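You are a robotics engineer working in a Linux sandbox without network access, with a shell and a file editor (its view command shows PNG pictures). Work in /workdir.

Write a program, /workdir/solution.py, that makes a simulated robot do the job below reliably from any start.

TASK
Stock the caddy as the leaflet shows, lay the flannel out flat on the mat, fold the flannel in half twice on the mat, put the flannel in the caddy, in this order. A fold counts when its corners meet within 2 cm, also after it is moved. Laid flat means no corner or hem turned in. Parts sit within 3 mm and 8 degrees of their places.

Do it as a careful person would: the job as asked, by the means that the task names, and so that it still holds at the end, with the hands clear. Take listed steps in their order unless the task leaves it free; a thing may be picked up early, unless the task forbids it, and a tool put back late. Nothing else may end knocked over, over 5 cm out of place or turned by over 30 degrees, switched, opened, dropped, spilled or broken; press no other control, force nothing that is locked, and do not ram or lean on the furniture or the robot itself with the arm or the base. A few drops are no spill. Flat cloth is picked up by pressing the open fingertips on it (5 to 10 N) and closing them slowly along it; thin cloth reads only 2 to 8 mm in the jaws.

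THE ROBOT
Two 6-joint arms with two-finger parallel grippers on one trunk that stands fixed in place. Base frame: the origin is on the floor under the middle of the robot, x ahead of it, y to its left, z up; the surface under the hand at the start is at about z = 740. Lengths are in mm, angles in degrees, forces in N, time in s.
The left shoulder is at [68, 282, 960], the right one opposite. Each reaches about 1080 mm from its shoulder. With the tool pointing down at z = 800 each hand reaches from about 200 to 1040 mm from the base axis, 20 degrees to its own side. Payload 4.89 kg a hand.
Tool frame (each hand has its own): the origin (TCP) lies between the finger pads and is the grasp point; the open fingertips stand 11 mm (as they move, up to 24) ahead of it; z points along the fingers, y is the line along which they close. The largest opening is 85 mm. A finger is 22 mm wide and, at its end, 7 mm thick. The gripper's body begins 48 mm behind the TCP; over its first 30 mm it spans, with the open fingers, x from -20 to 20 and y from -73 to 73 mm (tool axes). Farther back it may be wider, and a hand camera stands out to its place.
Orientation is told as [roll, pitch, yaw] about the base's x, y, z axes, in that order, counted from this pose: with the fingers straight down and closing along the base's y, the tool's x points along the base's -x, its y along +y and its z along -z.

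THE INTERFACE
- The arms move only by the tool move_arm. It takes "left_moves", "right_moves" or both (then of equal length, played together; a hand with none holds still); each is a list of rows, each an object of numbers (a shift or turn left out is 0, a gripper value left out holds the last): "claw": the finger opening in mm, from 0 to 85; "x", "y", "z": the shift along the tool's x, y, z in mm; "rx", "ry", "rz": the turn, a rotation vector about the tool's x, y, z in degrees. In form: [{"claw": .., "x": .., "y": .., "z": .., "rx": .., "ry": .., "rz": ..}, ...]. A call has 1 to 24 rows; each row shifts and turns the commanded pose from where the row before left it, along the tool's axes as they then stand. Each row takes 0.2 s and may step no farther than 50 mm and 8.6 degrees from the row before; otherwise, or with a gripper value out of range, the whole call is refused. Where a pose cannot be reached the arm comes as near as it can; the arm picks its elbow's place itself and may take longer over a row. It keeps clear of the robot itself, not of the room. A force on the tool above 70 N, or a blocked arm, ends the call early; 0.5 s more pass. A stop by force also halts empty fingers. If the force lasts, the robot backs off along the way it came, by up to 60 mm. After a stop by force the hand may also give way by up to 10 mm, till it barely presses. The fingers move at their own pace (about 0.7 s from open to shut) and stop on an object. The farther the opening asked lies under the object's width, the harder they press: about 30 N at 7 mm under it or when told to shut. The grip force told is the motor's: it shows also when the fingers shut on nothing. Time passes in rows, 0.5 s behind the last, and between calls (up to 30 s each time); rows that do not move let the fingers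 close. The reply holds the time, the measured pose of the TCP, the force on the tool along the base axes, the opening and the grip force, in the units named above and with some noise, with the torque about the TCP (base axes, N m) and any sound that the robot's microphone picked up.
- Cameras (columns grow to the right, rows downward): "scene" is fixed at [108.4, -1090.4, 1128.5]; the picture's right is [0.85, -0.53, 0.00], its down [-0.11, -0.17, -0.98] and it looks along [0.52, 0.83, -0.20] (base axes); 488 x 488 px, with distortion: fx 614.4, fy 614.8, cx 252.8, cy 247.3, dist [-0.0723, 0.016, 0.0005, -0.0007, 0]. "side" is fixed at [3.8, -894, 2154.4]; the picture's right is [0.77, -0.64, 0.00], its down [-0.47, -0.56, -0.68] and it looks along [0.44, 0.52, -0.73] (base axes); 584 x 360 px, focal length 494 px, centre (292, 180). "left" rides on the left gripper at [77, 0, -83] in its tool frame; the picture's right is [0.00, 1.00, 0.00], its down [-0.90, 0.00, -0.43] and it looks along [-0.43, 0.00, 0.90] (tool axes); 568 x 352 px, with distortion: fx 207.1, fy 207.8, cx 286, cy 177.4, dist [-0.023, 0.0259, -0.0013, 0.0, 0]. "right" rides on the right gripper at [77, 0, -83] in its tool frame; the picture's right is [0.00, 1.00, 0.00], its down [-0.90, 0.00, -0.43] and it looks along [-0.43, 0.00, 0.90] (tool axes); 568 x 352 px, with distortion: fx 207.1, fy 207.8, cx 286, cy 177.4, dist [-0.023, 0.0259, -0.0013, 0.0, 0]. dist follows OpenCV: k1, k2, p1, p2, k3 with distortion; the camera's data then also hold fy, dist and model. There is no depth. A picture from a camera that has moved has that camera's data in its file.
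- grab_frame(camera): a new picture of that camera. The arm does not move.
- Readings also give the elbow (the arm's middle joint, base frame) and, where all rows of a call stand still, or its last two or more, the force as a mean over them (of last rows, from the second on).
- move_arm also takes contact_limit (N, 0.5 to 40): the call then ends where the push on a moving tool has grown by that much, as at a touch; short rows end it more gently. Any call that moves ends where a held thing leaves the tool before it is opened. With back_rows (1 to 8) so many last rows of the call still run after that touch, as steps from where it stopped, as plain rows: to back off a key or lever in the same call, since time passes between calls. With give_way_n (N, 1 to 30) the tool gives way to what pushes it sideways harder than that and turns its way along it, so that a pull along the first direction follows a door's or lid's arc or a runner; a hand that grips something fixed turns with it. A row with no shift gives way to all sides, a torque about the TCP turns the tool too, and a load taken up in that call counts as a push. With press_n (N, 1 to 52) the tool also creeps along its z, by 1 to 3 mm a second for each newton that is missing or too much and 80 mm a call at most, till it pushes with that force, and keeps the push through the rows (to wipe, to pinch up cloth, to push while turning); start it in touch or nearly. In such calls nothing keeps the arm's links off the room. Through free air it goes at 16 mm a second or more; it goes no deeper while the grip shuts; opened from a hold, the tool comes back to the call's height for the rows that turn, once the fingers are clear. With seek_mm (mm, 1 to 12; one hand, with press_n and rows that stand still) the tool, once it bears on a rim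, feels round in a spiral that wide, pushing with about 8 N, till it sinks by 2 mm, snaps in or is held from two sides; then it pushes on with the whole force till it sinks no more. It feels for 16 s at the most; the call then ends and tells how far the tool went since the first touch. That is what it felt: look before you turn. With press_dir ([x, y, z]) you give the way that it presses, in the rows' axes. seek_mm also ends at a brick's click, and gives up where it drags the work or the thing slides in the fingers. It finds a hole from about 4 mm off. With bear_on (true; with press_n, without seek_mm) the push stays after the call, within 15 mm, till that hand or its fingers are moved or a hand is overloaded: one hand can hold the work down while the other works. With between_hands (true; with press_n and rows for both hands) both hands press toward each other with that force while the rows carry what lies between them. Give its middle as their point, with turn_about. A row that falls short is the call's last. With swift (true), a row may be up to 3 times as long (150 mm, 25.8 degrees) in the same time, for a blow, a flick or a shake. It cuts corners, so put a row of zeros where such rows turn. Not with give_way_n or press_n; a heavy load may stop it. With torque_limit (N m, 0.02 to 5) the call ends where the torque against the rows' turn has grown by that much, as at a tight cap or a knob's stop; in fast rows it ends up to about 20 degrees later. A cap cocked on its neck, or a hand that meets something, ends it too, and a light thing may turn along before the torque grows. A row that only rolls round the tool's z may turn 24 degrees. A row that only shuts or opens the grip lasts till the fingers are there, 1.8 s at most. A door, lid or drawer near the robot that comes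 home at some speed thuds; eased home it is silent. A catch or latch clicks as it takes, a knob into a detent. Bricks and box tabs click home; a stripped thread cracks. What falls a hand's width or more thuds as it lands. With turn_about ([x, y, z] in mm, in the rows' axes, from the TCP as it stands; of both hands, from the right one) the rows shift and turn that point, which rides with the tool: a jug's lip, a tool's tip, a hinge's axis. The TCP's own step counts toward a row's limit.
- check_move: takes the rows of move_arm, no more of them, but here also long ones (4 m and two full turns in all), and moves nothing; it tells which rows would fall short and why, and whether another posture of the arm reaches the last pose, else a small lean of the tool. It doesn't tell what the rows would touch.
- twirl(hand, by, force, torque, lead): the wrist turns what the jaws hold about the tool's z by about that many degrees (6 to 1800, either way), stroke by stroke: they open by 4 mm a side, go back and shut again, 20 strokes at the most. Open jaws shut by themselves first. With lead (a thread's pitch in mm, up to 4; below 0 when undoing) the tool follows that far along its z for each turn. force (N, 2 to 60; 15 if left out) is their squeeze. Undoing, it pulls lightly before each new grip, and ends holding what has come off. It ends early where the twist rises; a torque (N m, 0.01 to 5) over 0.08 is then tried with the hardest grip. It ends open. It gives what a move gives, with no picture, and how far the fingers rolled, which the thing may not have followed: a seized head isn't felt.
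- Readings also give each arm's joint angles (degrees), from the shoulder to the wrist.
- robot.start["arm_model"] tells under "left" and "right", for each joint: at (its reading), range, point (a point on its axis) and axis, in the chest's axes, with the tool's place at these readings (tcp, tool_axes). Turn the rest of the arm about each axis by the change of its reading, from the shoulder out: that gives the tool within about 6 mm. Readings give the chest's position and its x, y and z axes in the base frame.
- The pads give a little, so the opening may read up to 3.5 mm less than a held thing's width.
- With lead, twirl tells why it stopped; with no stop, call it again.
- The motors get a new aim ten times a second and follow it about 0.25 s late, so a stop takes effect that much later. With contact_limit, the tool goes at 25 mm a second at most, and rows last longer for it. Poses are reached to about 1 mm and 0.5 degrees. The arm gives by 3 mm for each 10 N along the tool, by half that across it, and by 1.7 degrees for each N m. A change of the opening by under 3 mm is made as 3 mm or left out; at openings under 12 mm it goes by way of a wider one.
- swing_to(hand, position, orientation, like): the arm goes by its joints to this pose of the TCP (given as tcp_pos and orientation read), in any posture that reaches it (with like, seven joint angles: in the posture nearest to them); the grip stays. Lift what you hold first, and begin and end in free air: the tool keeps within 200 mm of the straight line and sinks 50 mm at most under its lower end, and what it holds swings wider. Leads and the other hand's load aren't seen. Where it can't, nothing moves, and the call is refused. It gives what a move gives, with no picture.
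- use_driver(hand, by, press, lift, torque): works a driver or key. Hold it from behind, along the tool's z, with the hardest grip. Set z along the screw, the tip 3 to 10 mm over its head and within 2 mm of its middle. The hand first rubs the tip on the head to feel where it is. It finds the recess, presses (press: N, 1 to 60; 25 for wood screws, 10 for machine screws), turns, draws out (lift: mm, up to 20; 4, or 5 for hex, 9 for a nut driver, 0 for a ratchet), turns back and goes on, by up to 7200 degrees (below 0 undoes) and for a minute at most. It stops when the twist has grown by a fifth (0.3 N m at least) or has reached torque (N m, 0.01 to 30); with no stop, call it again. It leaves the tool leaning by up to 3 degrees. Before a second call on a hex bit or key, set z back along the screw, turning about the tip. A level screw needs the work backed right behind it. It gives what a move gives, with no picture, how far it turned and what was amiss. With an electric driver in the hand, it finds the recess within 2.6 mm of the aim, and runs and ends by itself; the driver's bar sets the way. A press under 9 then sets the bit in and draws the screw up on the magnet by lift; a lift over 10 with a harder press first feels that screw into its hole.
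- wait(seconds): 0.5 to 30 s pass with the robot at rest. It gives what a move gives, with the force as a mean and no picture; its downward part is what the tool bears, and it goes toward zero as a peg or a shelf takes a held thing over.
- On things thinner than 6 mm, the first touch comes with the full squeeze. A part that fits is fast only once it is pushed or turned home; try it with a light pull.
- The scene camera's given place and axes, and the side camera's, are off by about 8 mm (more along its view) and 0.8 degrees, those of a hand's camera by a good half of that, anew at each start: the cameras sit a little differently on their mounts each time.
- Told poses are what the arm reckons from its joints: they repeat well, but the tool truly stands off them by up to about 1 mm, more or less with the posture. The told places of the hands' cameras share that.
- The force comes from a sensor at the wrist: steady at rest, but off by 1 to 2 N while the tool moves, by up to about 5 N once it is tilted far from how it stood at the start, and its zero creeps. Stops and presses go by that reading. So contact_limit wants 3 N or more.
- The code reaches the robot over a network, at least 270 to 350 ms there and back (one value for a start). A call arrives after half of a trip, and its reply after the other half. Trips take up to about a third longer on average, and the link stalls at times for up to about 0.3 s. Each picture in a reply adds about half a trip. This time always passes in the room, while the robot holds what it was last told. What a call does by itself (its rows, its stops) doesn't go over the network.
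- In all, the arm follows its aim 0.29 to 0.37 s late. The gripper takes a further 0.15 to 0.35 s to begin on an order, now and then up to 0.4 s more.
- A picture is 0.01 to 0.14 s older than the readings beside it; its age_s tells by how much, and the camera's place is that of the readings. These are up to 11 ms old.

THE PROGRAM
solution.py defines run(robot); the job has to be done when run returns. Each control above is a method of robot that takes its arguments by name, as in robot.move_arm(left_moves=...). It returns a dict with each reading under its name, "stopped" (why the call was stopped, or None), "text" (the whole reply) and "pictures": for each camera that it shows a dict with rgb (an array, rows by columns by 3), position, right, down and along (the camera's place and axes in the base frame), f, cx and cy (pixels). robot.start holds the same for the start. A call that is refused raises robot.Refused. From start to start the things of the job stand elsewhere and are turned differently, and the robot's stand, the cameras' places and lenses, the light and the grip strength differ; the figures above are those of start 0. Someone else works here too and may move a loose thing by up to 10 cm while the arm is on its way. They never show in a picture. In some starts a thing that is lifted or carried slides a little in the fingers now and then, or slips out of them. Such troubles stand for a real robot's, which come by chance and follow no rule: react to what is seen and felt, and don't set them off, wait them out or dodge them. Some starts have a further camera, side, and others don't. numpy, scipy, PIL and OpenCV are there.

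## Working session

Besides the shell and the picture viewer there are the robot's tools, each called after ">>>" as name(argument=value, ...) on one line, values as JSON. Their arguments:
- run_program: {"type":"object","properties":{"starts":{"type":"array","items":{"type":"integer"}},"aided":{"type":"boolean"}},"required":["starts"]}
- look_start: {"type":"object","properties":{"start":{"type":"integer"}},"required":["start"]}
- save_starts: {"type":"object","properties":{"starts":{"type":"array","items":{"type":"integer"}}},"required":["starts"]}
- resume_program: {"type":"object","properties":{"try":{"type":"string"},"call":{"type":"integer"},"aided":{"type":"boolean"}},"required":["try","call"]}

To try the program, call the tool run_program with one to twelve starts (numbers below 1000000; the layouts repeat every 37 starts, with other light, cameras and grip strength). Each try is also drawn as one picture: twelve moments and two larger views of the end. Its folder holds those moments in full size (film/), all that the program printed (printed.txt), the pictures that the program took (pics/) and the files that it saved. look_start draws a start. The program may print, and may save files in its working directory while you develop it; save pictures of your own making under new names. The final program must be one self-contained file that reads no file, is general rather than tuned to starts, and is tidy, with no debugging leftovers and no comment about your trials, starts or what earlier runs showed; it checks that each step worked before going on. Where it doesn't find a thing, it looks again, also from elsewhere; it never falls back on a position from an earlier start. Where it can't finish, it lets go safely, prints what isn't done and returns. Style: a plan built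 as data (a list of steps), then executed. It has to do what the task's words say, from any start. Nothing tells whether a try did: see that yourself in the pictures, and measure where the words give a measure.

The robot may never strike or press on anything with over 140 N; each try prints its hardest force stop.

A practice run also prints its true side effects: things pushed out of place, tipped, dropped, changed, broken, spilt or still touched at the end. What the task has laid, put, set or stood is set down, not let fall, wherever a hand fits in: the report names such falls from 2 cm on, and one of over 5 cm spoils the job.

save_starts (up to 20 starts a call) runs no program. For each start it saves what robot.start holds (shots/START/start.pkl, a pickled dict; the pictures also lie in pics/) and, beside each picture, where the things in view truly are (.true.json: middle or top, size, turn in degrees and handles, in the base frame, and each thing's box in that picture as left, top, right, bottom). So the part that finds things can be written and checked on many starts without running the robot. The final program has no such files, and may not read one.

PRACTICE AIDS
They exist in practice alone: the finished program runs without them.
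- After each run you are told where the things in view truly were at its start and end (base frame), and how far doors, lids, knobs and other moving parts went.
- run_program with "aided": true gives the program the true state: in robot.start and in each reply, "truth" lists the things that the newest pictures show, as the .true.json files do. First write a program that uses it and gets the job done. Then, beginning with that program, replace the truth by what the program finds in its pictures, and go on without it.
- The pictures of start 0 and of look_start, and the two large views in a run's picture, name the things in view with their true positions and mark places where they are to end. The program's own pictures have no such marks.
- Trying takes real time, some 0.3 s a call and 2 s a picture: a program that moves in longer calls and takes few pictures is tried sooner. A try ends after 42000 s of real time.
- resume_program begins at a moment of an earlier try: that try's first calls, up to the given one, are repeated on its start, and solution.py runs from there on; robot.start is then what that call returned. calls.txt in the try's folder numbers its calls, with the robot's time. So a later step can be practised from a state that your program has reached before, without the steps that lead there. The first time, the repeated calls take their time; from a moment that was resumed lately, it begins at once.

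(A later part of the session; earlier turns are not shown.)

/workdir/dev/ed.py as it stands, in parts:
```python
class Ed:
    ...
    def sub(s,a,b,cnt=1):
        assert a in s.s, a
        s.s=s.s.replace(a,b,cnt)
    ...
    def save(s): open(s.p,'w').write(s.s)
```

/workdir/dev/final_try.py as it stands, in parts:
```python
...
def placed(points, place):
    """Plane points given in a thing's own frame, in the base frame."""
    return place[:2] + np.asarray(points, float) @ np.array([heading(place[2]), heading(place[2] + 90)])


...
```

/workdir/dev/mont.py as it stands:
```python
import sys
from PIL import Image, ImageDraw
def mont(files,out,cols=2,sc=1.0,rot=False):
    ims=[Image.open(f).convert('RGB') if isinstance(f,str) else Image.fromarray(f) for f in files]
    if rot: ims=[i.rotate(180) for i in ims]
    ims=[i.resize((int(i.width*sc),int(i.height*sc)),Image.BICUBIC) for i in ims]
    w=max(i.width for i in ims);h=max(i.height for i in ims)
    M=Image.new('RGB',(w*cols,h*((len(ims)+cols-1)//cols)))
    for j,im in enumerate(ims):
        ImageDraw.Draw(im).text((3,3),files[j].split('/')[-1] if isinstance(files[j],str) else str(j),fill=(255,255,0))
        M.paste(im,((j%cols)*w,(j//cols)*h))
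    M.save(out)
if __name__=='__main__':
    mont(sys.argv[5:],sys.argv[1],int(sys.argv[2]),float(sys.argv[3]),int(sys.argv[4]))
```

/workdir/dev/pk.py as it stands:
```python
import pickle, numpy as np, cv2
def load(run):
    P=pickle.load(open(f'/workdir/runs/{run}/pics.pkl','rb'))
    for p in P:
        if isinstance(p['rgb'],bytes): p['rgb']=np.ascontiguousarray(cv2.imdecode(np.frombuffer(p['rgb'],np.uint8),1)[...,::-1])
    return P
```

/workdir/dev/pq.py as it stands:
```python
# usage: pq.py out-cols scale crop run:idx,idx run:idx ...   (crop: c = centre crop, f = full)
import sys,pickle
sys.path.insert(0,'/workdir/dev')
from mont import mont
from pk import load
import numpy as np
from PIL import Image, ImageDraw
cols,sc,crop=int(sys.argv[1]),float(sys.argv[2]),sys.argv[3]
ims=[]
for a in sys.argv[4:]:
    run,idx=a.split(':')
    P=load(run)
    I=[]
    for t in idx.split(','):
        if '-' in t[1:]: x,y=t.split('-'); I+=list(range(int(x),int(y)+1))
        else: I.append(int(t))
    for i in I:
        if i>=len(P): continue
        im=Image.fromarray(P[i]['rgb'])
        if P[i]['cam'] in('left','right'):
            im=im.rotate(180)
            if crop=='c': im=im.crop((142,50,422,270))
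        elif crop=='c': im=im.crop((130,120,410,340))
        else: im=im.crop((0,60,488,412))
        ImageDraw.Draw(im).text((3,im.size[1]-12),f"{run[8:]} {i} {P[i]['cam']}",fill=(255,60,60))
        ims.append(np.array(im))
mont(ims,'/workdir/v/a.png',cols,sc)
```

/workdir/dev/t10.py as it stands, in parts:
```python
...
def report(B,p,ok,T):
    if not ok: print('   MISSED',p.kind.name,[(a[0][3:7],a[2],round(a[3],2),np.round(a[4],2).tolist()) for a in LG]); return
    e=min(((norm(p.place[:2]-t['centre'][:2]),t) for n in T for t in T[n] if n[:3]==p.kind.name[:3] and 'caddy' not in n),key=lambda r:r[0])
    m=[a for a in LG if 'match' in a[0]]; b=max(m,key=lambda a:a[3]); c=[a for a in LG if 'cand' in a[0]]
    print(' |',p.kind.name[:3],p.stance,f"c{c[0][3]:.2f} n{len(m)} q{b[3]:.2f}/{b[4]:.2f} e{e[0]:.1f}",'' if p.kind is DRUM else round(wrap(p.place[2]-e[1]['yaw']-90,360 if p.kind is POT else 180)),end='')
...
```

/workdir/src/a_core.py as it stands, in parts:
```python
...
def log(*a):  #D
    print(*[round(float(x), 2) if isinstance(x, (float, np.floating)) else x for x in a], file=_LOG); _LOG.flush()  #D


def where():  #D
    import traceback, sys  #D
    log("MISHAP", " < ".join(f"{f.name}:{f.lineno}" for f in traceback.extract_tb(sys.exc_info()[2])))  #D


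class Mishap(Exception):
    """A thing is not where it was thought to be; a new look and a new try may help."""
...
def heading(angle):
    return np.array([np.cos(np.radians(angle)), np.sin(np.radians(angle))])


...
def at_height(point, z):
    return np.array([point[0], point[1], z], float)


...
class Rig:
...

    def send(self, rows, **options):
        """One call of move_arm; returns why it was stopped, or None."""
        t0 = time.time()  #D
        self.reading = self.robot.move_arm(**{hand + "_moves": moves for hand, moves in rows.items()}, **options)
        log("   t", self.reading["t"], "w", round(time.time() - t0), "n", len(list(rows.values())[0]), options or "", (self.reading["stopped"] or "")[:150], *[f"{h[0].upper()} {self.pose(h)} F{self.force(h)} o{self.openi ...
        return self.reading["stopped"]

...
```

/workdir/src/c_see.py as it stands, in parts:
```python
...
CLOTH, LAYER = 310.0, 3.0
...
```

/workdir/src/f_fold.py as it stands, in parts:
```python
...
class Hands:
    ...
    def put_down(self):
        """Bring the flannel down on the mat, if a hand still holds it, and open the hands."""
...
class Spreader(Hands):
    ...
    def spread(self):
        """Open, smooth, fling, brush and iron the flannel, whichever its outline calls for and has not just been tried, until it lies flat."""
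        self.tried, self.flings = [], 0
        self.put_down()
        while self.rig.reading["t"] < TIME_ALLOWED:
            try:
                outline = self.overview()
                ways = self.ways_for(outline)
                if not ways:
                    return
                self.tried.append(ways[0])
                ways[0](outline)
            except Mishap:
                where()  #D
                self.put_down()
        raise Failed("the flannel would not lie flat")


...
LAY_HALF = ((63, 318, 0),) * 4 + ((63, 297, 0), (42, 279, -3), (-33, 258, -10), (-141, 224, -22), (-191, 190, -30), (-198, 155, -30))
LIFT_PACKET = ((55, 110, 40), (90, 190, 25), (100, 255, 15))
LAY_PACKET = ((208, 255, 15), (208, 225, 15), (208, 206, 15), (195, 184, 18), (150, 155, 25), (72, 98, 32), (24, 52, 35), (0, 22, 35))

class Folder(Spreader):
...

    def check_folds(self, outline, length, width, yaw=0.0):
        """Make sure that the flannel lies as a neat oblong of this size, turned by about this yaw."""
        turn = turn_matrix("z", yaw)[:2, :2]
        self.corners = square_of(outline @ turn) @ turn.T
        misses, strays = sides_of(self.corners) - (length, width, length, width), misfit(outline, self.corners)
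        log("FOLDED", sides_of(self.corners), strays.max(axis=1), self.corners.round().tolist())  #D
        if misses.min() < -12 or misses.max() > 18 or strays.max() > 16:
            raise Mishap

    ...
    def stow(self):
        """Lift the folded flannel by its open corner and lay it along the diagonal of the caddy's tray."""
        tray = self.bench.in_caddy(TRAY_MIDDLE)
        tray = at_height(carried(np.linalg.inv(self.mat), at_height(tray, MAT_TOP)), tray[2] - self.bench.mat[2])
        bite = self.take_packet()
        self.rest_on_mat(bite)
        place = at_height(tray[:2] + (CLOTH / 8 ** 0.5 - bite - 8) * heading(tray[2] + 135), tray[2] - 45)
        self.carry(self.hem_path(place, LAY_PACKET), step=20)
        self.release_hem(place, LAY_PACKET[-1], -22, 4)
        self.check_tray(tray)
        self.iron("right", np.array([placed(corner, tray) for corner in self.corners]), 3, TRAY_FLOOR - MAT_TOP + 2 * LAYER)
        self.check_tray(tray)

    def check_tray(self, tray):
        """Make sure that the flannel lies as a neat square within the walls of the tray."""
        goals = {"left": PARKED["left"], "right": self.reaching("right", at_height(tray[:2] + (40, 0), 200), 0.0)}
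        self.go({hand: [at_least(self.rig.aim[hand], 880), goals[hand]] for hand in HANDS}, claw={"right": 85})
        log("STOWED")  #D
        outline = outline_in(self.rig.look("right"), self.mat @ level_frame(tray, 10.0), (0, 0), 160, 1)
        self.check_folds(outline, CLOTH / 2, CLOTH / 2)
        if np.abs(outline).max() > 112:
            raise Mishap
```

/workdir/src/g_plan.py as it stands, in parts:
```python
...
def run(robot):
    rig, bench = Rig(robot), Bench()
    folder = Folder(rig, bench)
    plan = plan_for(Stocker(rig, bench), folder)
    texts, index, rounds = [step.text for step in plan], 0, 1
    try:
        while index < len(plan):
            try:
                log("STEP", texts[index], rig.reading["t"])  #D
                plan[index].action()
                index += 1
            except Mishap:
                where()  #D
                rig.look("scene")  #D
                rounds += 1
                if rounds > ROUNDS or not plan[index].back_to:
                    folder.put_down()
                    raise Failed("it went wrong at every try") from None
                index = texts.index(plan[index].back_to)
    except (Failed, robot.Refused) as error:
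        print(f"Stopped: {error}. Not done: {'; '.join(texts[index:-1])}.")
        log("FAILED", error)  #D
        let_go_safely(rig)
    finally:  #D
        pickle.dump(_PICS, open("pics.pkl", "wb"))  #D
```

```bash
cd /workdir; tail -n 60 runs/058_start58/log.txt | grep -v "^   t" | cut -c1-260; cd dev; python pq.py 3 1 f 058_start58:74 058_start43:62,63
```

```text
OVERVIEW
   pic 63 left [[539, 341, 738], [543, 337, 738], [544, 333, 730], [540, 335, 749]] 759.0 0.26
FOLDED [161.1 160.7 157.9 157.3] [7.4 2.1 1.9 7.4] [[-57.0, 131.0], [67.0, 29.0], [166.0, 156.0], [42.0, 253.0]]
STEP see where the caddy stands 652.7
   pic 64 left [[539, 341, 738], [543, 337, 738], [544, 333, 730], [540, 335, 749]] 759.0 0.26
   pic 65 left [[539, 341, 738], [543, 337, 738], [544, 333, 730], [540, 335, 749]] 759.0 0.26
   pic 66 left [[539, 341, 738], [543, 337, 738], [544, 333, 730], [540, 335, 749]] 759.0 0.26
caddy 0.57 0.85 [764.36, 60.25, -0.12] [1.  0.4] [-0.4 -0.2]
STEP put the flannel in the caddy 667.5
OVERVIEW
   pic 67 left [[539, 341, 738], [543, 337, 738], [544, 333, 730], [540, 335, 749]] 759.0 0.26
FOLDED [161.6 160.2 157.7 158. ] [6.1 1.1 1.5 6.1] [[-58.0, 131.0], [68.0, 29.0], [166.0, 156.0], [42.0, 253.0]]
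HOLDS faces 4.3
   pic 68 left [[545, 340, 770], [547, 335, 767], [549, 332, 764], [544, 335, 772]] 772.0 0.26
   pic 69 scene [[661, 339, 1029], [661, 335, 1026], [661, 331, 1023], [661, 334, 1032]] 1032.0 0.1
   pic 70 left [[608, 359, 775], [609, 354, 773], [612, 351, 770], [606, 353, 778]] 778.0 0.24
HOLDS rest 20.4
   pic 71 left [[609, 359, 780], [611, 355, 777], [612, 351, 773], [616, 353, 787]] 787.0 0.24
HOLDS rest 4.3
   pic 72 left [[607, 359, 776], [610, 355, 773], [611, 351, 770], [607, 353, 777]] 778.0 0.24
   pic 73 left [[673, 125, 790], [670, 122, 788], [669, 118, 784], [667, 119, 792]] 792.0 0.24
STOWED
   pic 74 right [[660, 141, 752], [659, 139, 750], [657, 136, 747], [657, 133, 761]] 768.0 0.25
FOLDED [154.6 156.7 164.8 159.7] [ 2.5 17.  17.   5.5] [[-62.0, -79.0], [92.0, -66.0], [87.0, 91.0], [-77.0, 80.0]]
MISHAP run:1924 < stow:1866 < check_tray:1876 < check_folds:1819
   pic 75 scene [[660, 141, 752], [659, 139, 750], [657, 136, 747], [657, 133, 761]] 768.0 0.25
STEP lay the flannel out flat 737.6
FAILED the flannel would not lie flat
```

View /workdir/dev/v/a.png

```text
The path /workdir/dev/v/a.png does not exist. Please provide a valid path.
```

```bash
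cd /workdir; cat dev/pq.py; cat src/c_see.py; cat src/e_stock.py
```

```text
# usage: pq.py out-cols scale crop run:idx,idx run:idx ...   (crop: c = centre crop, f = full)
import sys,pickle
sys.path.insert(0,'/workdir/dev')
from mont import mont
from pk import load
import numpy as np
from PIL import Image, ImageDraw
cols,sc,crop=int(sys.argv[1]),float(sys.argv[2]),sys.argv[3]
ims=[]
for a in sys.argv[4:]:
    run,idx=a.split(':')
    P=load(run)
    I=[]
    for t in idx.split(','):
        if '-' in t[1:]: x,y=t.split('-'); I+=list(range(int(x),int(y)+1))
        else: I.append(int(t))
    for i in I:
        if i>=len(P): continue
        im=Image.fromarray(P[i]['rgb'])
        if P[i]['cam'] in('left','right'):
            im=im.rotate(180)
            if crop=='c': im=im.crop((142,50,422,270))
        elif crop=='c': im=im.crop((130,120,410,340))
        else: im=im.crop((0,60,488,412))
        ImageDraw.Draw(im).text((3,im.size[1]-12),f"{run[8:]} {i} {P[i]['cam']}",fill=(255,60,60))
        ims.append(np.array(im))
mont(ims,'/workdir/v/a.png',cols,sc)


# ---------------------------------------------------------------- seeing the flannel

CLOTH, LAYER = 310.0, 3.0


def cloth_mask(view, shine):
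    """The pixels that show the flannel: those that are plainly yellow, and the warm ones within so many pixels of them."""
    rgb = cv2.GaussianBlur(view.rgb, (0, 0), 0.7) + 4
    logs = np.log(rgb)
    rgb /= np.exp(np.median((logs - logs[..., 1:2])[np.ptp(logs, axis=-1) < 0.3], axis=0))
    red, green, blue = np.moveaxis(np.log(rgb), -1, 0)
    amount = (rgb[..., 0] + rgb[..., 1]) / 2 - rgb[..., 2]
    yellow = ndimage.binary_opening(((green - blue) - 0.6 * np.abs(red - green) > 0.32) & (amount > 12))
    warm = (green - blue > np.maximum(0.18, red - green + 0.03)) & (red - blue > 0.25) & (amount > 10)
    mask = ndimage.binary_dilation(yellow, iterations=shine, mask=warm)
    inner = ndimage.binary_erosion(mask, iterations=2)
    return inner | (mask & (amount > 0.45 * ndimage.maximum_filter(amount, 5)))


def outline_in(view, ground, middle, half, shine=8):
    """The flannel's outline round the middle, as plane points in the frame of the ground."""
    points = grid(middle, (half, half), 1.0, LAYER)
    patch = ndimage.binary_opening(view.sample(cloth_mask(view, shine), carried(ground, points)) > 0.5)
    contours = cv2.findContours(patch.astype(np.uint8), cv2.RETR_EXTERNAL, cv2.CHAIN_APPROX_NONE)[0]
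    best = max(contours, key=cv2.contourArea, default=None)
    if best is None or cv2.contourArea(best) < 600:
        raise Mishap
    return points[best[:, 0, 1], best[:, 0, 0], :2]


def extreme(points, angle, band=1.5):
    reach = points @ heading(angle)
    return points[reach > reach.max() - band].mean(axis=0)


def coverage(outline):
    """The share of the open flannel's area that this outline holds."""
    return cv2.contourArea(outline.astype(np.float32)) / CLOTH ** 2


class Tip(NamedTuple):
    """A point of the flannel's outline, and the direction from there into the cloth."""
    point: np.ndarray
    inward: float

    def inside(self, depth):
        return self.point + depth * heading(self.inward)

    def offsets(self, outline, reach):
        """How far inward and how far aside the outline's points within reach lie."""
        near = outline[norm(outline - self.point) < reach] - self.point
        if len(near) < 20:
            raise Mishap
        return near @ heading(self.inward), near @ heading(self.inward + 90)

    def refound(self, outline):
        """The same tip on this outline."""
        depth, aside = self.offsets(outline, 45.0)
        rank = depth + 0.25 * np.abs(aside)
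        best = rank < rank.min() + 1.5
        return self._replace(point=self.inside(depth[best].mean()) + aside[best].mean() * heading(self.inward + 90))

    def squared(self, outline):
        """The point in which the two edges beside this square corner meet, also if the corner is turned in."""
        point, sides = self.refound(outline).point, (self.inward - 45, self.inward + 45)
        for along, inward in (sides, sides[::-1]):
            with suppress(Mishap):
                point = point + np.median(Tip(point + 35 * heading(along), inward).offsets(outline, 25.0)[0]) * heading(inward)
        return point


def tip_at(outline, point):
    """The tip at this point of the outline; it points along the middle between its two sides."""
    near = outline[norm(outline - point) < 45] - point
    return Tip(point, bearing((near / np.maximum(norm(near), 10)[:, None]).sum(axis=0)))


def corner_toward(outline, angle):
    """The square corner of the outline that points along this bearing."""
    return Tip(extreme(outline, angle), angle + 180).squared(outline)


def ends_of(outline):
    """The right and the left end of the outline's near side."""
    return np.array([corner_toward(outline, angle) for angle in (225, 135)])


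def corners_of(outline):
    """The corners of an outline that lies about square: near right, far right, far left, near left."""
    return np.array([extreme(outline, angle) for angle in (225, 315, 45, 135)])


def square_of(outline):
    """The same corners, as the points in which the lines along the four sides meet."""
    corners, lines = corners_of(outline), []
    for start, end in zip(corners, np.roll(corners, -1, axis=0)):
        share, aside = (outline - start) @ unit(end - start) / max(norm(end - start), 1.0), (outline - start) @ across(unit(end - start))
        side = outline[(np.abs(share - 0.5) < 0.35) & (np.abs(aside) < 40)]
        if len(side) < 20:
            raise Mishap
        dx, dy, x, y = cv2.fitLine(side.astype(np.float32), cv2.DIST_HUBER, 0, 0.01, 0.01).ravel()
        lines.append([dy, -dx, dy * x - dx * y])
    return np.array([np.linalg.lstsq(pair[:, :2], pair[:, 2], rcond=None)[0] for pair in np.stack([np.roll(lines, 1, axis=0), lines], 1).astype(float)])


def inward_from(corners, k):
    """The tip at one of these corners."""
    return Tip(corners[k], bearing(corners.mean(axis=0) - corners[k]))


def sides_of(corners):
    return norm(np.roll(corners, -1, axis=0) - corners)


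def misfit(outline, corners):
    """How far the sides between the corners are from the outline, for 30 points on each side."""
    sides = np.linspace(corners, np.roll(corners, -1, axis=0), 30, axis=1)
    return spatial.cKDTree(outline).query(sides)[0]


# ---------------------------------------------------------------- planning grasps

JAW_PLAY, RELEASE_PLAY = 12.0, 4.0
TILTS = (0, 8, 16, 24, 32, 45, 58, 90)
REGRASP_SPOT = (-50.0, 0.0)


class Hold(NamedTuple):
    """How a hand holds a part: the tool's frame in the part's frame, and the width between the pads."""
    hand: str
    grip: np.ndarray
    width: float

    def pose(self, part_frame):
        return pose_of(part_frame @ self.grip)


class Goal(NamedTuple):
    """Where a part is to be set down: a spot of the caddy, the level of its foot, its stance and the rim it has to pass."""
    spot: tuple
    level: float
    stance: int
    rim: float

    def place(self, bench):
        return bench.in_caddy(self.spot) + [0, 0, -90 * (self.stance > 0)]


@lru_cache
def hand_points(width, play):
    """Points on the outside of the gripper and its camera, in the tool's frame."""
    tip, inner = tip_ahead(width), (width + play) / 2
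    profile = ((0, 7, 11), (6, 10, 7), (11, 13.5, 7), (20, 7, 11), (25, 13.5, 7), (38, 15, 14), (48, 22, 14))
    points = [(x, y, tip - back) for back, thick, half in profile for x in (-half, 0, half) for y in (inner, inner + thick)]
    points += [(x, y, z) for x in (-20, 0, 20) for y in np.linspace(0, 52 + inner / 2, 6) for z in (-48, -78)]
    points += [(x, y, -110) for x, y in 45 * heading(np.arange(0, 181, 30)).T]
    points += [(84 + x, y, -90 + z) for x, z in 26 * heading(np.arange(0, 360, 45)).T for y in (0, 20)]
    return np.vstack([points, np.array(points) * [1, -1, 1]])


def clearance(points, blocks):
    return min([points[:, 2].min() - TABLE] + [np.maximum(block.gap(points), points[:, 2] - block.top).min() for block in blocks])


def grips(kind):
    """The ways to grip a part, apart from its symmetry: merit, the tool's frame in the part's, width."""
    for tilt, sign, side in itertools.product(TILTS, (1, -1), range(2 - kind.round)):
        for depth in ((19.0, 14.0, 9.0) if tilt < 90 else (kind.size[2] / 2,)) * (tilt > 0 or sign > 0):
            axes, width = turn_matrix("z", 90 * side) @ lean_matrix((sign * tilt, 0)) @ TOOL_DOWN, kind.size[1 - side]
            past_axis = 6.0 * (kind.round or tilt == 90) * at_height(axes[:2, 2], 0)
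            tips = (kind.size[2] / 2 - depth) * UP + past_axis
            yield 0.6 * min(depth, 19), frame(tips - tip_ahead(width) * axes[:, 2], axes), width


def symmetries(kind):
    """The turns after which a part looks the same, but for the pot's label."""
    flips = (0,) if kind is POT else (0, 180)
    spins = np.arange(0, 360, 10 if kind.round else 180)
    return [frame(np.zeros(3), turn_matrix("z", spin) @ turn_matrix("x", flip)) for flip in flips for spin in spins]


def pose_merit(hand, tool, width, play, blocks):
    """How good it is to have the tool there; minus infinity if it cannot be."""
    if abs(tool[2, 1]) > 0.05 or tool[2, 2] > -0.5:
        return -np.inf
    q = pose_of(tool)
    postures = [Posture(hand, shifted(q, rise * UP)) for rise in (0, 100)]
    if abs(q[5]) > 135 or postures[0].wrist[0] > 950 or not all(posture.fine(12) for posture in postures):
        return -np.inf
    room, tilt = clearance(np.vstack([carried(tool, hand_points(width, play)), postures[0].underside()]), blocks), norm(q[3:5])
    if room < -1.5:
        return -np.inf
    return 3 * min(room, 6) + 0.2 * min(room, 20) - 15 * (room < 0) - abs(q[5]) / 45 - 0.1 * tilt - (tilt / 18) ** 2


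def plan_carry(bench, part, goal):
    """The best hold that suits both the part's place and the goal, and the part's frame at the goal in the caddy's frame."""
    blocks = bench.blocks(part) + [Block(bench.caddy, CADDY_SIZE, TRAY_FLOOR), Block(bench.mat, MAT_SIZE, MAT_TOP)]
    end, turns = part.kind.frame(goal.place(bench), goal.level, goal.stance), symmetries(part.kind)
    labelled = part.kind is POT and part.stance == 0
    label_turned = np.where(labelled & ~np.eye(len(turns), dtype=bool), np.inf if goal.spot == part.seat else 12.0, 0.0)
    best = (-np.inf, None)
    for (bonus, grip, width), hand in itertools.product(grips(part.kind), HANDS[::-1]):
        puts = [bonus + pose_merit(hand, end @ turn @ grip, width, RELEASE_PLAY, blocks) for turn in turns]
        if max(puts) + 22 > best[0]:
            merits = np.add.outer([pose_merit(hand, part.frame @ turn @ grip, width, JAW_PLAY, blocks) for turn in turns], puts) - label_turned
            if merits.max() > best[0]:
                pick, put = (turns[k] for k in np.unravel_index(merits.argmax(), merits.shape))
                best = (merits.max(), (Hold(hand, pick @ grip, width), np.linalg.inv(level_frame(bench.caddy)) @ end @ put @ pick.T))
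    return best[1]


def plan_route(bench, part):
    """The next goal of a part, with its plan: the seat, or else the tray, from where a new hold brings it further; None if no hold suits.

    A pot that lies is stood up in the tray first, where its label can be read."""
    seat = Goal(part.seat, part.kind.seat_level, 0, PIN_TOP if part.kind is DRUM else RACK_TOP)
    standing, lying = (Goal(REGRASP_SPOT, TRAY_FLOOR, stance, TRAY_FLOOR) for stance in (0, part.stance))
    for goal in (standing, seat, lying) if part.kind is POT and part.stance else (seat, standing, lying):
        plan = plan_carry(bench, part, goal)
        if plan:
            return goal, *plan
    return None


def way_out(bench, part):
    """The shift along the ground that takes the part farthest from its neighbours."""
    ways = 40 * heading(np.arange(0, 360, 15)).T
    stops = part.place[:2] + np.array([0.2, 0.6, 1.0])[:, None, None] * ways
    room = np.min([block.gap(stops) for block in bench.blocks(part)], axis=0)
    return ways[np.minimum(room, 60).sum(axis=0).argmax()]


def cruise_height(bench, part, hold, start, end):
    """The least height of the TCP at which hand and part pass clear of everything between the two poses."""
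    points = np.vstack([hand_points(hold.width, 0.0), carried(np.linalg.inv(hold.grip), part.kind.shape()[:, :3])])
    way = [start + share * (end - start) for share in np.linspace(0, 1, 25)]
    swept, blocks = np.vstack([at_height(q, 0) + points @ tool_axes(q).T for q in way]), bench.blocks(part)
    tops = np.max([np.where(block.gap(swept) < 12, block.top, TRAY_FLOOR) for block in blocks], axis=0)
    return max((tops - swept[:, 2]).max() + 12, end[2])


# ---------------------------------------------------------------- stocking

PARKED = {"left": pose((640, 480, 1000)), "right": pose((640, -420, 1000))}
SURVEY_MIDDLES = {"left": (730.0, 250.0), "right": (730.0, -170.0)}
SURVEY_STATIONS = (((0, 0, 1000), 0, (0, 0)), ((20, -90, 960), 55, (0, 18)), ((110, -30, 940), 100, (8, 0)), ((-70, 0, 930), 0, (32, 0)),
                   ((20, 90, 960), -55, (0, -18)), ((110, 30, 940), -100, (8, 0)), ((60, 0, 960), 0, (-15, 0)))
PART_RANGE = ((830.0, -150.0), (290.0, 480.0))
SAFE_FOOT = TABLE + 85
PECKS = ((0, 0), (2.4, 0), (-2.4, 0), (0, 2), (0, -2), (0, 0), (4.8, 0), (-4.8, 0))
SEAT_NAMES = ("the first stick", "the second stick", "the third stick", "the first drum", "the second drum", "the pot")
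RING = np.vstack([1.1 * heading(np.arange(0, 361, 45)).T, (0, 0)])


def nearer_hand(spot):
    return "right" if spot[1] < 60 else "left"


class Stocker:
    """Finds the things on the table and puts the parts into the caddy."""

    def __init__(self, rig, bench):
        self.rig, self.bench = rig, bench

    def tour(self, offset=(0.0, 0.0)):
        """Pictures of the table from all round."""
        views = []
        self.rig.move({hand: [at_least(self.rig.aim[hand], 930)] for hand in HANDS}, claw=dict.fromkeys(HANDS, 85))
        for point, yaw, lean in SURVEY_STATIONS:
            self.rig.move({hand: [pose(at_height(np.add(SURVEY_MIDDLES[hand], offset), 0) + point, yaw, lean)] for hand in HANDS})
            views += [self.rig.look(hand) for hand in HANDS]
        return views

    def survey(self):
        """Calibrate the cameras, and find mat, caddy and parts."""
        rig, bench = self.rig, self.bench
        for offset in ((0, 0), (-40, 70), (-40, -70)):
            views = self.tour(offset)
            fingers = [FingerView([view for view in views if view.hand == hand]) for hand in HANDS]
            places = [footprint(views, size) for size in (MAT_SIZE, CADDY_SIZE)]
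            found = all(place is not None for place in places) and calibrate(views, fingers, *places)
            if found:
                rig.mounts, bench.mat, bench.caddy = found
                rig.eyes = {view.hand: view.told for view in fingers}
                for view in views:
                    view.mount(rig.mounts[view.hand])
                bench.learn_table(views)
                bench.read_rack(views)
                for part in bench.parts:
                    bench.search(part, views, *PART_RANGE)
                return
        raise Failed("the mat and the caddy were not found")

    def make_room(self, hand):
        """Park the other hand."""
        other = HANDS[1 - HANDS.index(hand)]
        if norm(self.rig.aim[other] - PARKED[other]) > 10:
            self.rig.move({other: [at_least(self.rig.aim[other], 930), PARKED[other]]})

    def look_round(self, spot):
        """Three pictures of a spot of the table, from different sides."""
        hand, views = nearer_hand(spot), []
        self.make_room(hand)
        for yaw in (-60.0, 0.0, 60.0):
            q = leant_to_reach(hand, at_height(spot[:2] - 50 * heading(yaw), 920), yaw)
            self.rig.move({hand: [at_least(self.rig.aim[hand], 900), q]}, claw={hand: 85})
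            views.append(self.rig.look(hand))
        return views

    def find_caddy(self, views):
        """Bring the caddy's place up to date, also if it has been moved."""
        bench = self.bench
        if not bench.refit_caddy(views, bench.part_blocks(None)):
            views = self.tour()
            place = footprint(views, CADDY_SIZE)
            if place is None or not bench.refit_caddy(views, [], place):
                raise Failed("the caddy was not found")

    def find_part(self, part):
        """Look for a part that is not where it was: first round that place, then all over the table."""
        last, part.place, part.seated = part.place, None, False
        if last is not None and self.bench.search(part, self.look_round(last), last, (170, 170)):
            return
        views = self.tour()
        self.find_caddy(views)
        if not self.bench.search(part, views, *PART_RANGE):
            raise Failed(f"the {part.kind.name} was not found")

    def holds(self, hold):
        return -4.5 < self.rig.opening(hold.hand) - hold.width < 2.5

    def release(self, hand, opening):
        self.rig.grip({hand: [opening]})
        self.rig.move({hand: [shifted(self.rig.aim[hand], 12 * UP), at_least(self.rig.aim[hand], 870)]})

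    def pick(self, part, hold):
        """Take the part; returns the hold as the camera measures it."""
        rig, bench, hand, views = self.rig, self.bench, hold.hand, []
        self.make_room(hand)
        for rise, least in ((95, 880), (42, 838)):
            seen, over = part.place, at_least(shifted(hold.pose(part.frame), rise * UP), least)
            rig.move({hand: [over] if views else [at_least(rig.aim[hand], least), over]}, claw={hand: 85})
            views.append(rig.look(hand))
            if not bench.refit(part, views) or norm(part.place[:2] - seen[:2]) > 8:
                raise Mishap
        q = hold.pose(part.frame)
        rig.grip({hand: [hold.width + JAW_PLAY]})
        rig.move({hand: [shifted(q, min(27.0, part.block.top - part.level) * UP)]})
        blocked = rig.move({hand: [q]}, contact_limit=5.0) and rig.pose(hand)[2] - q[2] > 5
        if not blocked:
            rig.grip({hand: [0]})
        if blocked or not self.holds(hold):
            self.release(hand, hold.width + JAW_PLAY)
            raise Mishap
        miss = np.linalg.inv(part.frame @ hold.grip) @ rig.tool(hand)
        rig.look(hand)  #D
        log("   miss", miss[:3, 3].round(2).tolist(), np.degrees(miss[0, 2]))  #D
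        return hold._replace(grip=hold.grip @ frame(miss[:3, 3] * [1, 0, 1], turn_matrix("y", np.degrees(miss[0, 2]))))

    def carry(self, part, hold, path, **options):
        """Move the held part, and make sure that it is still there."""
        self.rig.move({hold.hand: path}, **options)
        if not self.holds(hold):
            part.place = self.rig.aim[hold.hand][:3].copy()
            self.release(hold.hand, hold.width + JAW_PLAY)
            raise Mishap

    def put_back(self, part, hold):
        """Set the held part down where it came from."""
        home = hold.pose(part.frame)
        height = home[2] + SAFE_FOOT - part.level
        self.carry(part, hold, [at_least(self.rig.aim[hold.hand], height), at_least(home, height), shifted(home, 15 * UP)])
        self.carry(part, hold, [shifted(home, -3 * UP)], contact_limit=4.0)
        self.release(hold.hand, hold.width + JAW_PLAY)

    def put(self, part, hold, goal, end):
        """Carry the held part to the goal, where its frame in the caddy's is to be end, and set it down."""
        rig, bench, hand = self.rig, self.bench, hold.hand

        def aim(rise, ahead=0.0, aside=0.0):
            q = hold.pose(level_frame(bench.caddy) @ end)
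            return shifted(q, at_height(ahead * heading(q[5]) + aside * heading(q[5] + 90), rise))

        def sees_caddy(near=None):
            view = rig.look(hand)
            blocks = bench.part_blocks(part) + [part.kind.block_round(view.tool @ np.linalg.inv(hold.grip))]
            return bench.refit_caddy([view], blocks, near=near)

        def short():
            return rig.pose(hand)[2] - aim(0)[2]

        entry = goal.rim - goal.level + 9
        height = cruise_height(bench, part, hold, rig.aim[hand], aim(entry))
        self.carry(part, hold, [at_least(rig.aim[hand], height), at_least(aim(0), height)], step=40)
        if not sees_caddy():
            log("CADDY LOST")  #D
            self.put_back(part, hold)
            self.find_caddy(self.tour())
            raise Mishap
        self.carry(part, hold, [at_least(aim(0), height), aim(entry)], step=30)
        for count, offset in enumerate(PECKS):
            if count % 5 == 0:
                sees_caddy(goal.spot)
            over = aim(max(entry, short()), *offset)
            self.carry(part, hold, [over, aim(-3, *offset)], contact_limit=4.0)
            log("SHORT", short(), offset, rig.force(hand), rig.reading[hand + "_wrist_torque"])  #D
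            if short() > 10:
                self.carry(part, hold, [aim(short(), *spot) for spot in RING + offset], press_n=5.0, press_dir=downward(over))
                log("SHORT ring", short())  #D
            if 2 < short() < 17:
                self.carry(part, hold, [aim(-3, *offset)], contact_limit=8.0)
                log("SHORT+", short())  #D
            if short() < 10:
                break
            self.carry(part, hold, [shifted(rig.aim[hand], 5 * UP)])
        else:
            self.put_back(part, hold)
            raise Mishap
        rig.look(hand)  #D
        self.release(hand, hold.width + RELEASE_PLAY)
        part.place, part.level, part.stance, part.seated = goal.place(bench), goal.level, goal.stance, goal.spot == part.seat
        rig.grip({hand: [85]})
        if not self.rests(part, [rig.look(hand)]) and not self.rests(part, self.look_round(part.place)):
            log("NOT SEEN")  #D
            raise Mishap

    def nudge(self, part):
        """Drag a part that no hold suits into the open, under the shut fingertips."""
        rig, hand, way = self.rig, nearer_hand(part.place), at_height(way_out(self.bench, part), 0)
        top = leant_to_reach(hand, at_height(part.place, part.block.top), 0.0, tip_ahead(0.0))
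        log("NUDGE", part.kind.name, part.place, part.stance, way)  #D
        self.make_room(hand)
        if not rig.move({hand: [at_least(rig.aim[hand], 900), at_least(top, 900), shifted(top, 15 * UP)]}, claw={hand: 0}):
            rig.move({hand: [shifted(top, -3 * UP)]}, contact_limit=3.0)
            rig.move({hand: [shifted(rig.aim[hand], way)]}, step=6, press_n=4.0, press_dir=downward(top))
        rig.move({hand: [at_least(rig.aim[hand], 870)]})

    def rests(self, part, views):
        """Whether the pictures show the part where it was set down."""
        bench = self.bench
        bench.refit_caddy(views, bench.part_blocks(None))
        quality, place, _ = bench.match(part, views, part.place, part.stance)
        log("check", quality, (place - part.place)[:2])  #D
        return quality > 0.55 and norm((place - part.place)[:2]) < (3 if part.seated else 8)

    def stock(self, part, attempts):
        """Seat one part."""
        lost = part.place is None
        for _ in range(attempts):
            if lost:
                self.find_part(part)
            if part.kind is POT and part.stance == 0:
                views = self.look_round(part.place)
                self.bench.refit(part, views)
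                self.bench.read_label(part, views)
            route = plan_route(self.bench, part)
            if route is None:
                self.nudge(part)
                lost = True
                continue
            goal, hold, end = route
            log("STOCK", part.kind.name, part.place, part.stance, goal, hold.hand, hold.pose(part.frame), hold.pose(level_frame(self.bench.caddy) @ end))  #D
            try:
                self.put(part, self.pick(part, hold), goal, end)
                lost = False
            except Mishap:
                where()  #D
                lost = True
            if part.seated:
                return
        raise Failed(f"the {part.kind.name} could not be seated")

    def try_to_stock(self, index):
        """Seat this part; if that fails it waits until the others are out of its way."""
        with suppress(Failed):
            self.stock(self.bench.parts[index], 6)

    def stock_the_rest(self):
        for part in self.bench.parts:
            if not part.seated:
                self.find_part(part)
                self.stock(part, 6)

    def revisit(self):
        self.find_caddy(self.look_round(self.bench.caddy))
```

View /workdir/v/a.png

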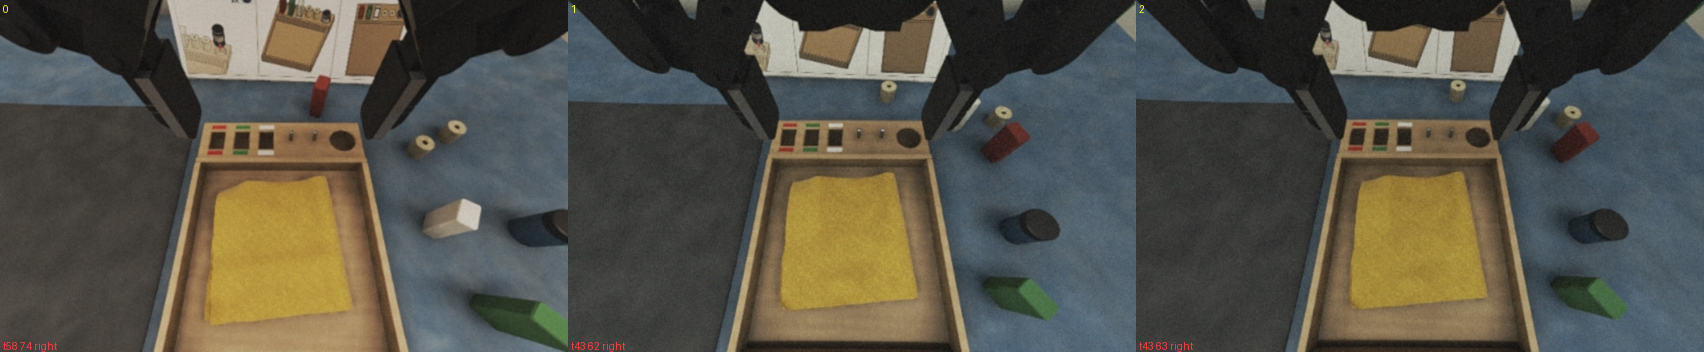

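```bash
cd /workdir; grep -n "Mishap" src/*.py | grep -v "#D"; head -c 1200 runs/058_start43/calls.txt; echo; cat runs/058_start43/printed.txt | head; cat dev/ed.py dev/final.sh dev/t64.py; grep -n "TOP\|^STICK\|^DRUM\|^POT" src/d_bench.py src/b_fit.py | head -20
```

```text
src/a_core.py:34:class Mishap(Exception):
src/c_see.py:29:        raise Mishap
src/c_see.py:55:            raise Mishap
src/c_see.py:69:            with suppress(Mishap):
src/c_see.py:102:            raise Mishap
src/e_stock.py:228:                raise Mishap
src/e_stock.py:237:            raise Mishap
src/e_stock.py:249:            raise Mishap
src/e_stock.py:282:            raise Mishap
src/e_stock.py:301:            raise Mishap
src/e_stock.py:308:            raise Mishap
src/e_stock.py:349:            except Mishap:
src/f_fold.py:70:            raise Mishap
src/f_fold.py:77:            raise Mishap
src/f_fold.py:111:                    raise Mishap
src/f_fold.py:119:            raise Mishap
src/f_fold.py:301:        raise Mishap
src/f_fold.py:366:        raise Mishap
src/f_fold.py:395:            raise Mishap
src/f_fold.py:491:            except Mishap:
src/f_fold.py:542:        raise Mishap
src/f_fold.py:551:            raise Mishap
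src/f_fold.py:576:        raise Mishap
src/f_fold.py:610:            raise Mishap
src/g_plan.py:48:            except Mishap:
1 1.1 s move_arm
2 5.3 s move_arm
3 5.6 s grab_frame
4 6.1 s grab_frame
5 9.8 s move_arm
6 10.1 s grab_frame
7 10.6 s grab_frame
8 14.0 s move_arm
9 14.3 s grab_frame
10 14.8 s grab_frame
11 19.9 s move_arm
12 20.2 s grab_frame
13 20.7 s grab_frame
14 23.8 s move_arm
15 24.2 s grab_frame
16 24.7 s grab_frame
17 27.4 s move_arm
18 27.8 s grab_frame
19 28.3 s grab_frame
20 32.2 s move_arm
21 32.6 s grab_frame
22 33.1 s grab_frame
23 54.3 s move_arm
24 57.0 s move_arm
25 58.6 s move_arm
26 61.1 s move_arm
27 64.3 s move_arm
28 64.6 s grab_frame
29 68.8 s move_arm
30 69.1 s grab_frame
31 70.9 s move_arm
32 78.6 s move_arm
33 79.8 s move_arm
34 84.1 s move_arm
35 88.3 s move_arm
36 92.5 s move_arm
37 95.2 s move_arm
38 95.5 s grab_frame
39 97.7 s move_arm
40 100.3 s move_arm
41 103.8 s move_arm
42 107.2 s move_arm
43 107.5 s grab_frame
44 109.4 s move_arm
45 113.4 s move_arm
46 114.5 s move_arm
47 120.3 s move_arm
48 126.0 s move_arm
49 128.7 s move_arm
50 129.1 s grab_frame
51 131.3 s move_arm
52 134.7 s move_arm
53 141.3 s move_arm
54 141.7 s grab_frame
55 143.4 s move_arm
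56 151.4 s move_arm
57 152.5 s move_arm
58 158.3 s move_arm
59 163.8 s move_arm
60 167.3 s move_arm
61 167.6 s gr
class Ed:
    def __init__(s,p): s.p='/workdir/'+p; s.s=open(s.p).read()
    def sub(s,a,b,cnt=1):
        assert a in s.s, a
        s.s=s.s.replace(a,b,cnt)
    def between(s,start,end,new):
        i=s.s.index(start); j=s.s.index(end,i)
        s.s=s.s[:i]+new+s.s[j:]
    def save(s): open(s.p,'w').write(s.s)
#!/bin/bash
cd /workdir; cat src/{a_core,b_fit,d_bench,c_see,e_stock,f_fold,g_plan}.py | grep -v '#D$' | python3 -c "
import sys,re
print(re.sub(r'\n{4,}','\n\n\n',sys.stdin.read()).rstrip())" > ${1:-solution.py}; python3 -m py_compile ${1:-solution.py} && python3 dev/unused.py ${1:-solution.py}; wc -l ${1:-solution.py}; date
from mock import *
g['where']=lambda: print(traceback.format_exc())
Tip.refound=lambda s,o: s; Tip.squared=lambda s,o: s.point
R=lambda x,y,a,b: poly([(x,y),(x+a,y),(x+a,y+b),(x,y+b)])
g['outline_in']=lambda *a: R(-80,-80,160,160)
cut=lambda c: poly([(20,35+c),(20+c,35),(330-c,35),(330,35+c),(330,345-c),(330-c,345),(20+c,345),(20,345-c)])
D=poly([(-52,140),(59,29),(170,140),(59,251)])
for cxy in [(813,-40),(813,60),(763,-140),(763,60),(813,-90),(813,10),(763,-40)]:
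    rig=MockRig(); b=bench(*cxy); f=Folder(rig,b)
    outs=[]; last=[None]
    def outline(h,s,half):
        if half==460: last[0]=outs.pop(0); return last[0]
        if half==230: return R(s[0]-2,35,300,310) if last[0][:,1].max()>300 else last[0]
        if half==110: return R(s[0],s[1],10,10)
        return R(-45.5,35,310,310)
    f.outline=outline
    rig.q['left']=f.reaching("left",(140,180,360),0.0); rig.q['right']=CLEAR.copy(); rig.aim=dict(rig.q)
    outs[:]=[R(30,35,220,310),cut(22),R(20,35,310,310),R(20,35,310,310), R(-49,52,310,158),D,D]
    print(cxy); f.spread(); f.fold_once(); f.fold_again(); f.stow()
    f.fetch(R(56,-227,160,160))
    show(rig)
    print('   t',round(rig.reading['t']))
src/d_bench.py:6:MAT_SIZE, MAT_TOP = (376.0, 396.0), TABLE + 2
src/d_bench.py:7:CADDY_SIZE, WALL_TOP, RACK_TOP, PIN_TOP = (300.0, 236.0), TABLE + 31, TABLE + 27.7, TABLE + 48
src/d_bench.py:17:    tray = prism(rectangle((-32, 0), (236, 236), 0.2), TABLE, WALL_TOP, spacing)
src/d_bench.py:18:    rack = prism(rectangle((118, 0), (64, 236), 0.2), TABLE, RACK_TOP, spacing)
src/d_bench.py:22:MAT_SHAPE = prism(rectangle((0, 0), MAT_SIZE, 6), TABLE, MAT_TOP, 20)
src/d_bench.py:24:RACK_SHAPE = np.vstack([caddy_shape(6), marking(circle(38.4) + RECESS, RACK_TOP)]
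src/d_bench.py:25:                       + [marking(rectangle(tab, (7, 22), 0.2), RACK_TOP) for tab in TABS])
src/d_bench.py:71:STICKS = (Kind("red stick", (30.0, 20.0, 62.0), (0.87, -0.24, -0.47), SOCKET_FLOOR),
src/d_bench.py:74:DRUM = Kind("felt drum", (26.0, 26.0, 28.0), (0.21, -0.29, 0.54), RACK_TOP)
src/d_bench.py:75:POT = Kind("polish pot", (36.0, 36.0, 48.0), (0.18, -0.16, -0.55), SOCKET_FLOOR)
src/d_bench.py:183:        return np.select([gaps[0] < 0, gaps[1] < 0], [TRAY_FLOOR, MAT_TOP], TABLE)
src/d_bench.py:187:        return [Block(self.in_caddy((118, 0)), (64, 236), RACK_TOP)] + [Block(self.in_caddy(spot), size, WALL_TOP) for spot, size in walls]
src/d_bench.py:194:        pins = [Block(self.in_caddy(pin), (0, 0), PIN_TOP, 3) for pin in PINS if pin != without.seat]
src/d_bench.py:206:        points = np.insert(placed(TABS, self.caddy), 2, RACK_TOP, axis=1).reshape(3, 2, 3)
src/d_bench.py:262:        kind, size, solid = part.kind, part.kind.extent(stance), [Block(self.caddy, CADDY_SIZE, RACK_TOP)]
```

```bash
cd /workdir; cp src/f_fold.py dev/f_fold_v19.txt; cp src/e_stock.py dev/e_stock_v19.txt; cp src/g_plan.py dev/g_plan_v19.txt; cd dev; cat > e62.py <<'EOF'
from ed import Ed
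import re
def msgs(path, texts):
    e=Ed(path); parts=e.s.split('raise Mishap\n'); assert len(parts)==len(texts)+1,(path,len(parts))
    e.s=''.join(p+f'raise Mishap({t})\n' for p,t in zip(parts,texts))+parts[-1]; e.save()
msgs('src/c_see.py',['"the flannel is not in view"','"the corner is not where it was"','"the flannel has no four sides"'])
msgs('src/e_stock.py',['"it is not where it was"','"the jaws did not take it"','"it slipped from the jaws"','"the caddy is not where it was"','"it would not go in"','"it is not seen where it was set down"'])
msgs('src/f_fold.py',['stopped','"the flannel slipped from the jaws"','"the tip could not be pinched up"','"there is no room to pinch the tip"',
  '"the hem could not be taken"','"no opposite corner was found"','"the held corners are not neighbours"','"the lower hem would not lie out"',
  '"the flannel does not lie as a neat oblong"','"the folded flannel could not be taken"','"the flannel lies on a wall of the tray"'])
e=Ed('src/e_stock.py')
e.sub('''            except Mishap:
                where()  #D
                lost = True''','''            except Mishap as mishap:
                where()  #D
                self.rig.report(f"looking for the {part.kind.name} again: {mishap}")
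                lost = True''')
e.save()
e=Ed('src/f_fold.py')
e.sub('''            except Mishap:
                where()  #D
                self.put_down()''','''            except Mishap as mishap:
                where()  #D
                self.rig.report(f"putting the flannel down: {mishap}")
                self.put_down()''')
e.sub('''                self.tried.append(ways[0])
''','''                self.tried.append(ways[0])
                self.rig.report("flannel: " + ways[0].__name__.replace("_", " "))
''')
e.sub('''def check_folds(self, outline, length, width, yaw=0.0):
        """Make sure that the flannel lies as a neat oblong of this size, turned by about this yaw."""''',
'''def check_folds(self, outline, length, width, yaw=0.0, play=16.0):
        """Make sure that the flannel lies as an oblong of this size, turned by about this yaw, with sides that are straight within the play."""''')
e.sub('strays.max() > 16:','strays.max() > play:')
e.sub('''self.check_folds(outline, CLOTH / 2, CLOTH / 2)
''','''self.check_folds(outline, CLOTH / 2, CLOTH / 2, play=26.0)
''')
e.sub('((208, 255, 15), (208, 225, 15), (208, 206, 15), (195, 184, 18)','((205, 255, 15), (205, 225, 15), (205, 206, 15), (193, 184, 18)')
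e.sub('''        place = at_height(tray[:2] + (CLOTH / 8 ** 0.5 - bite - 8) * heading(tray[2] + 135), tray[2] - 45)
''','''        place = at_height(placed((CLOTH / 8 ** 0.5 - bite - 8) * heading(135) - (OFF_THE_RACK, 0), tray), tray[2] - 45)
''')
e.sub('''LIFT_PACKET = (''','''OFF_THE_RACK = 9.0
LIFT_PACKET = (''')
e.save()
e=Ed('src/g_plan.py')
e.sub('''                log("STEP", texts[index], rig.reading["t"])  #D
''','''                log("STEP", texts[index], rig.reading["t"])  #D
                rig.report(texts[index])
''')
e.sub('''            except Mishap:
                where()  #D
''','''            except Mishap as mishap:
                where()  #D
                rig.report(f"going back: {mishap}")
''')
e.save()
e=Ed('src/a_core.py')
e.sub('''    def send(self, rows, **options):''','''    def report(self, text):
        print(f"{self.reading['t']:5.0f} s  {text}")

    def send(self, rows, **options):''')
e.save()
EOF
python e62.py && cat mock.py | head -80; grep -n "def placed" -A4 ../src/*.py
```

```text
# kinematic dry run of the cloth motions
from lib import *
import numpy as np, traceback
g=load('src/a_core.py','src/b_fit.py','src/d_bench.py','src/c_see.py','src/e_stock.py','src/f_fold.py'); globals().update(g)
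g['log']=lambda *a: None
def bend(p):
    a=at_height(heading(p.azimuth),0); f=p.forearm_end-p.elbow; l=p.wrist-p.inner_wrist
    return np.degrees(np.arctan2(f@a,f[2]))%360+np.degrees(np.arctan2(l[2],l@a))
def balls(hand,q,opening):
    p=Posture(hand,q); A=tool_axes(q); out=[]
    def seg(a,b,r,n=8): out.extend([(*x,r) for x in np.linspace(a,b,n)])
    normal=at_height(heading(p.azimuth+90),0)*SIDE[hand]
    seg(shoulder(hand)-138*normal,p.elbow-138*normal,58,14); seg(p.elbow-138*normal,p.elbow,60,4); seg(p.elbow,p.forearm_end,45,14)
    seg(p.forearm_end+30*normal,p.inner_wrist,45,5); seg(p.inner_wrist,p.wrist,45,5); seg(p.wrist-30*A[:,2],q[:3]-100*A[:,2],44,6)
    seg(q[:3]+A@[84,-15,-90],q[:3]+A@[84,15,-90],26,2)
    for s in (1,-1): seg(q[:3]+A@[0,s*(opening/2+3),15],q[:3]+A@[0,s*(opening/4+32),-62],17,5)
    return np.array(out)
class MockRig(Rig):
    def __init__(s):
        s.q={'left':pose((695,324,985)),'right':pose((628,-202,984))}; s.o=dict(left=85.,right=85.); s.aim=dict(s.q); s.reading={'t':0}; s.stats={}; s.robot=s
    def pose(s,hand,tool=None): return s.q[hand]
    def opening(s,h): return max(s.o[h],2.5)
    def force(s,h): return np.zeros(3)
    def look(s,c): return None
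    def wait(s,seconds): pass
    def send(s,rows,**o):
        where='<'.join(f.name for f in traceback.extract_stack()[::-1] if f.filename=='sol' and f.name not in('move','go','carry','follow','grip'))
        n=len(list(rows.values())[0]); assert n<=24
        for k in range(n):
            for h,R in rows.items():
                r=R[k]; d=np.array([r.get(a,0) for a in 'xyz']); w=np.array([r.get(a,0) for a in('rx','ry','rz')])
                assert norm(d)<=50*(3 if o.get("swift") else 1) and norm(w)<=8.6*(3 if o.get("swift") else 1),(where,d,w)
                A=tool_axes(s.q[h]); q=pose_of(frame(s.q[h][:3]+A@d,A@Rotation.from_rotvec(w,degrees=True).as_matrix()))
                q[5]+=360*np.round((s.q[h][5]-q[5])/360); s.q[h]=q; s.o[h]=r.get('claw',s.o[h])
            a,b=(balls(h,s.q[h],s.o[h]) for h in HANDS)
            gap=(norm(a[:,None,:3]-b[:,:3])-a[:,None,3]-b[:,3]).min()
            P=[Posture(h,s.q[h]) for h in HANDS]
            st=s.stats.setdefault(where,[1e9,1e9,0,1e9,0,0,1e9,1e9,0,1e9]); st[9]=min(st[9],*[norm((p.forearm_end-shoulder(h))[:2]) for p,h in zip(P,HANDS)]); st[8]=max(st[8],*map(bend,P)); pts=np.vstack([carried(frame(s.q[h][:3],tool_axes(s.q[h])),hand_points(s.o[h],0)) for h in HANDS]+[p.underside() for p in P]); st[6]=min(st[6],*[np.maximum(k.gap(pts),pts[:,2]-k.top).min() for k in BLOCKS]); st[7]=min(st[7],np.maximum(pts[:,2]-742,BLOCKS[0].place[0]+32+20-188-25.5-pts[:,0]).min()); st[0]=min(st[0],gap); st[1]=min(st[1],*[p.spare for p in P]); st[2]=max(st[2],*[abs(p.roll) for p in P]); st[3]=min(st[3],*[p.regular for p in P]); st[4]=max(st[4],*[norm(s.q[h][3:5]) for h in HANDS]); st[5]+=1
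        s.reading['t']+=0.2*n+0.9
def poly(pts):
    pts=np.array(pts,float); return np.vstack([np.linspace(a,b,int(norm(a-b))) for a,b in zip(pts,np.roll(pts,-1,0))])
class B: pass
BLOCKS=[]
def bench(cx,cy):
    b=Bench(); b.caddy=np.array([cx,cy,0.]); b.mat=np.array([cx+20,cy+345,0.])
    BLOCKS[:]=[Block(np.array([cx+x,cy+y,0.]),np.array(sz,float),top,1.0) for x,y,sz,top in [(-32,113.5,(236,9),771),(-32,-113.5,(236,9),771),(-145.5,0,(9,236),771),(114,0,(72,236),771),(118,0,(36,210),812),(350,0,(60,320),1000)]]
    return b
def show(rig):
    for k,v in rig.stats.items():
        if v[0]<30 or v[1]<3 or v[2]>165 or v[3]<0.35 or v[6]<8 or v[7]<0 or v[8]>268 or v[9]<208 or '-v' in sys.argv: print('  ',k,'gap %d spare %d roll %d reg %.2f lean %d rows %d caddy %d low %d bend %d body %d'%tuple(v))
../src/b_fit.py:43:def placed(points, place):
../src/b_fit.py-44-    """Plane points given in a thing's own frame, in the base frame."""
../src/b_fit.py-45-    return place[:2] + np.asarray(points, float) @ np.array([heading(place[2]), heading(place[2] + 90)])
../src/b_fit.py-46-
../src/b_fit.py-47-
```

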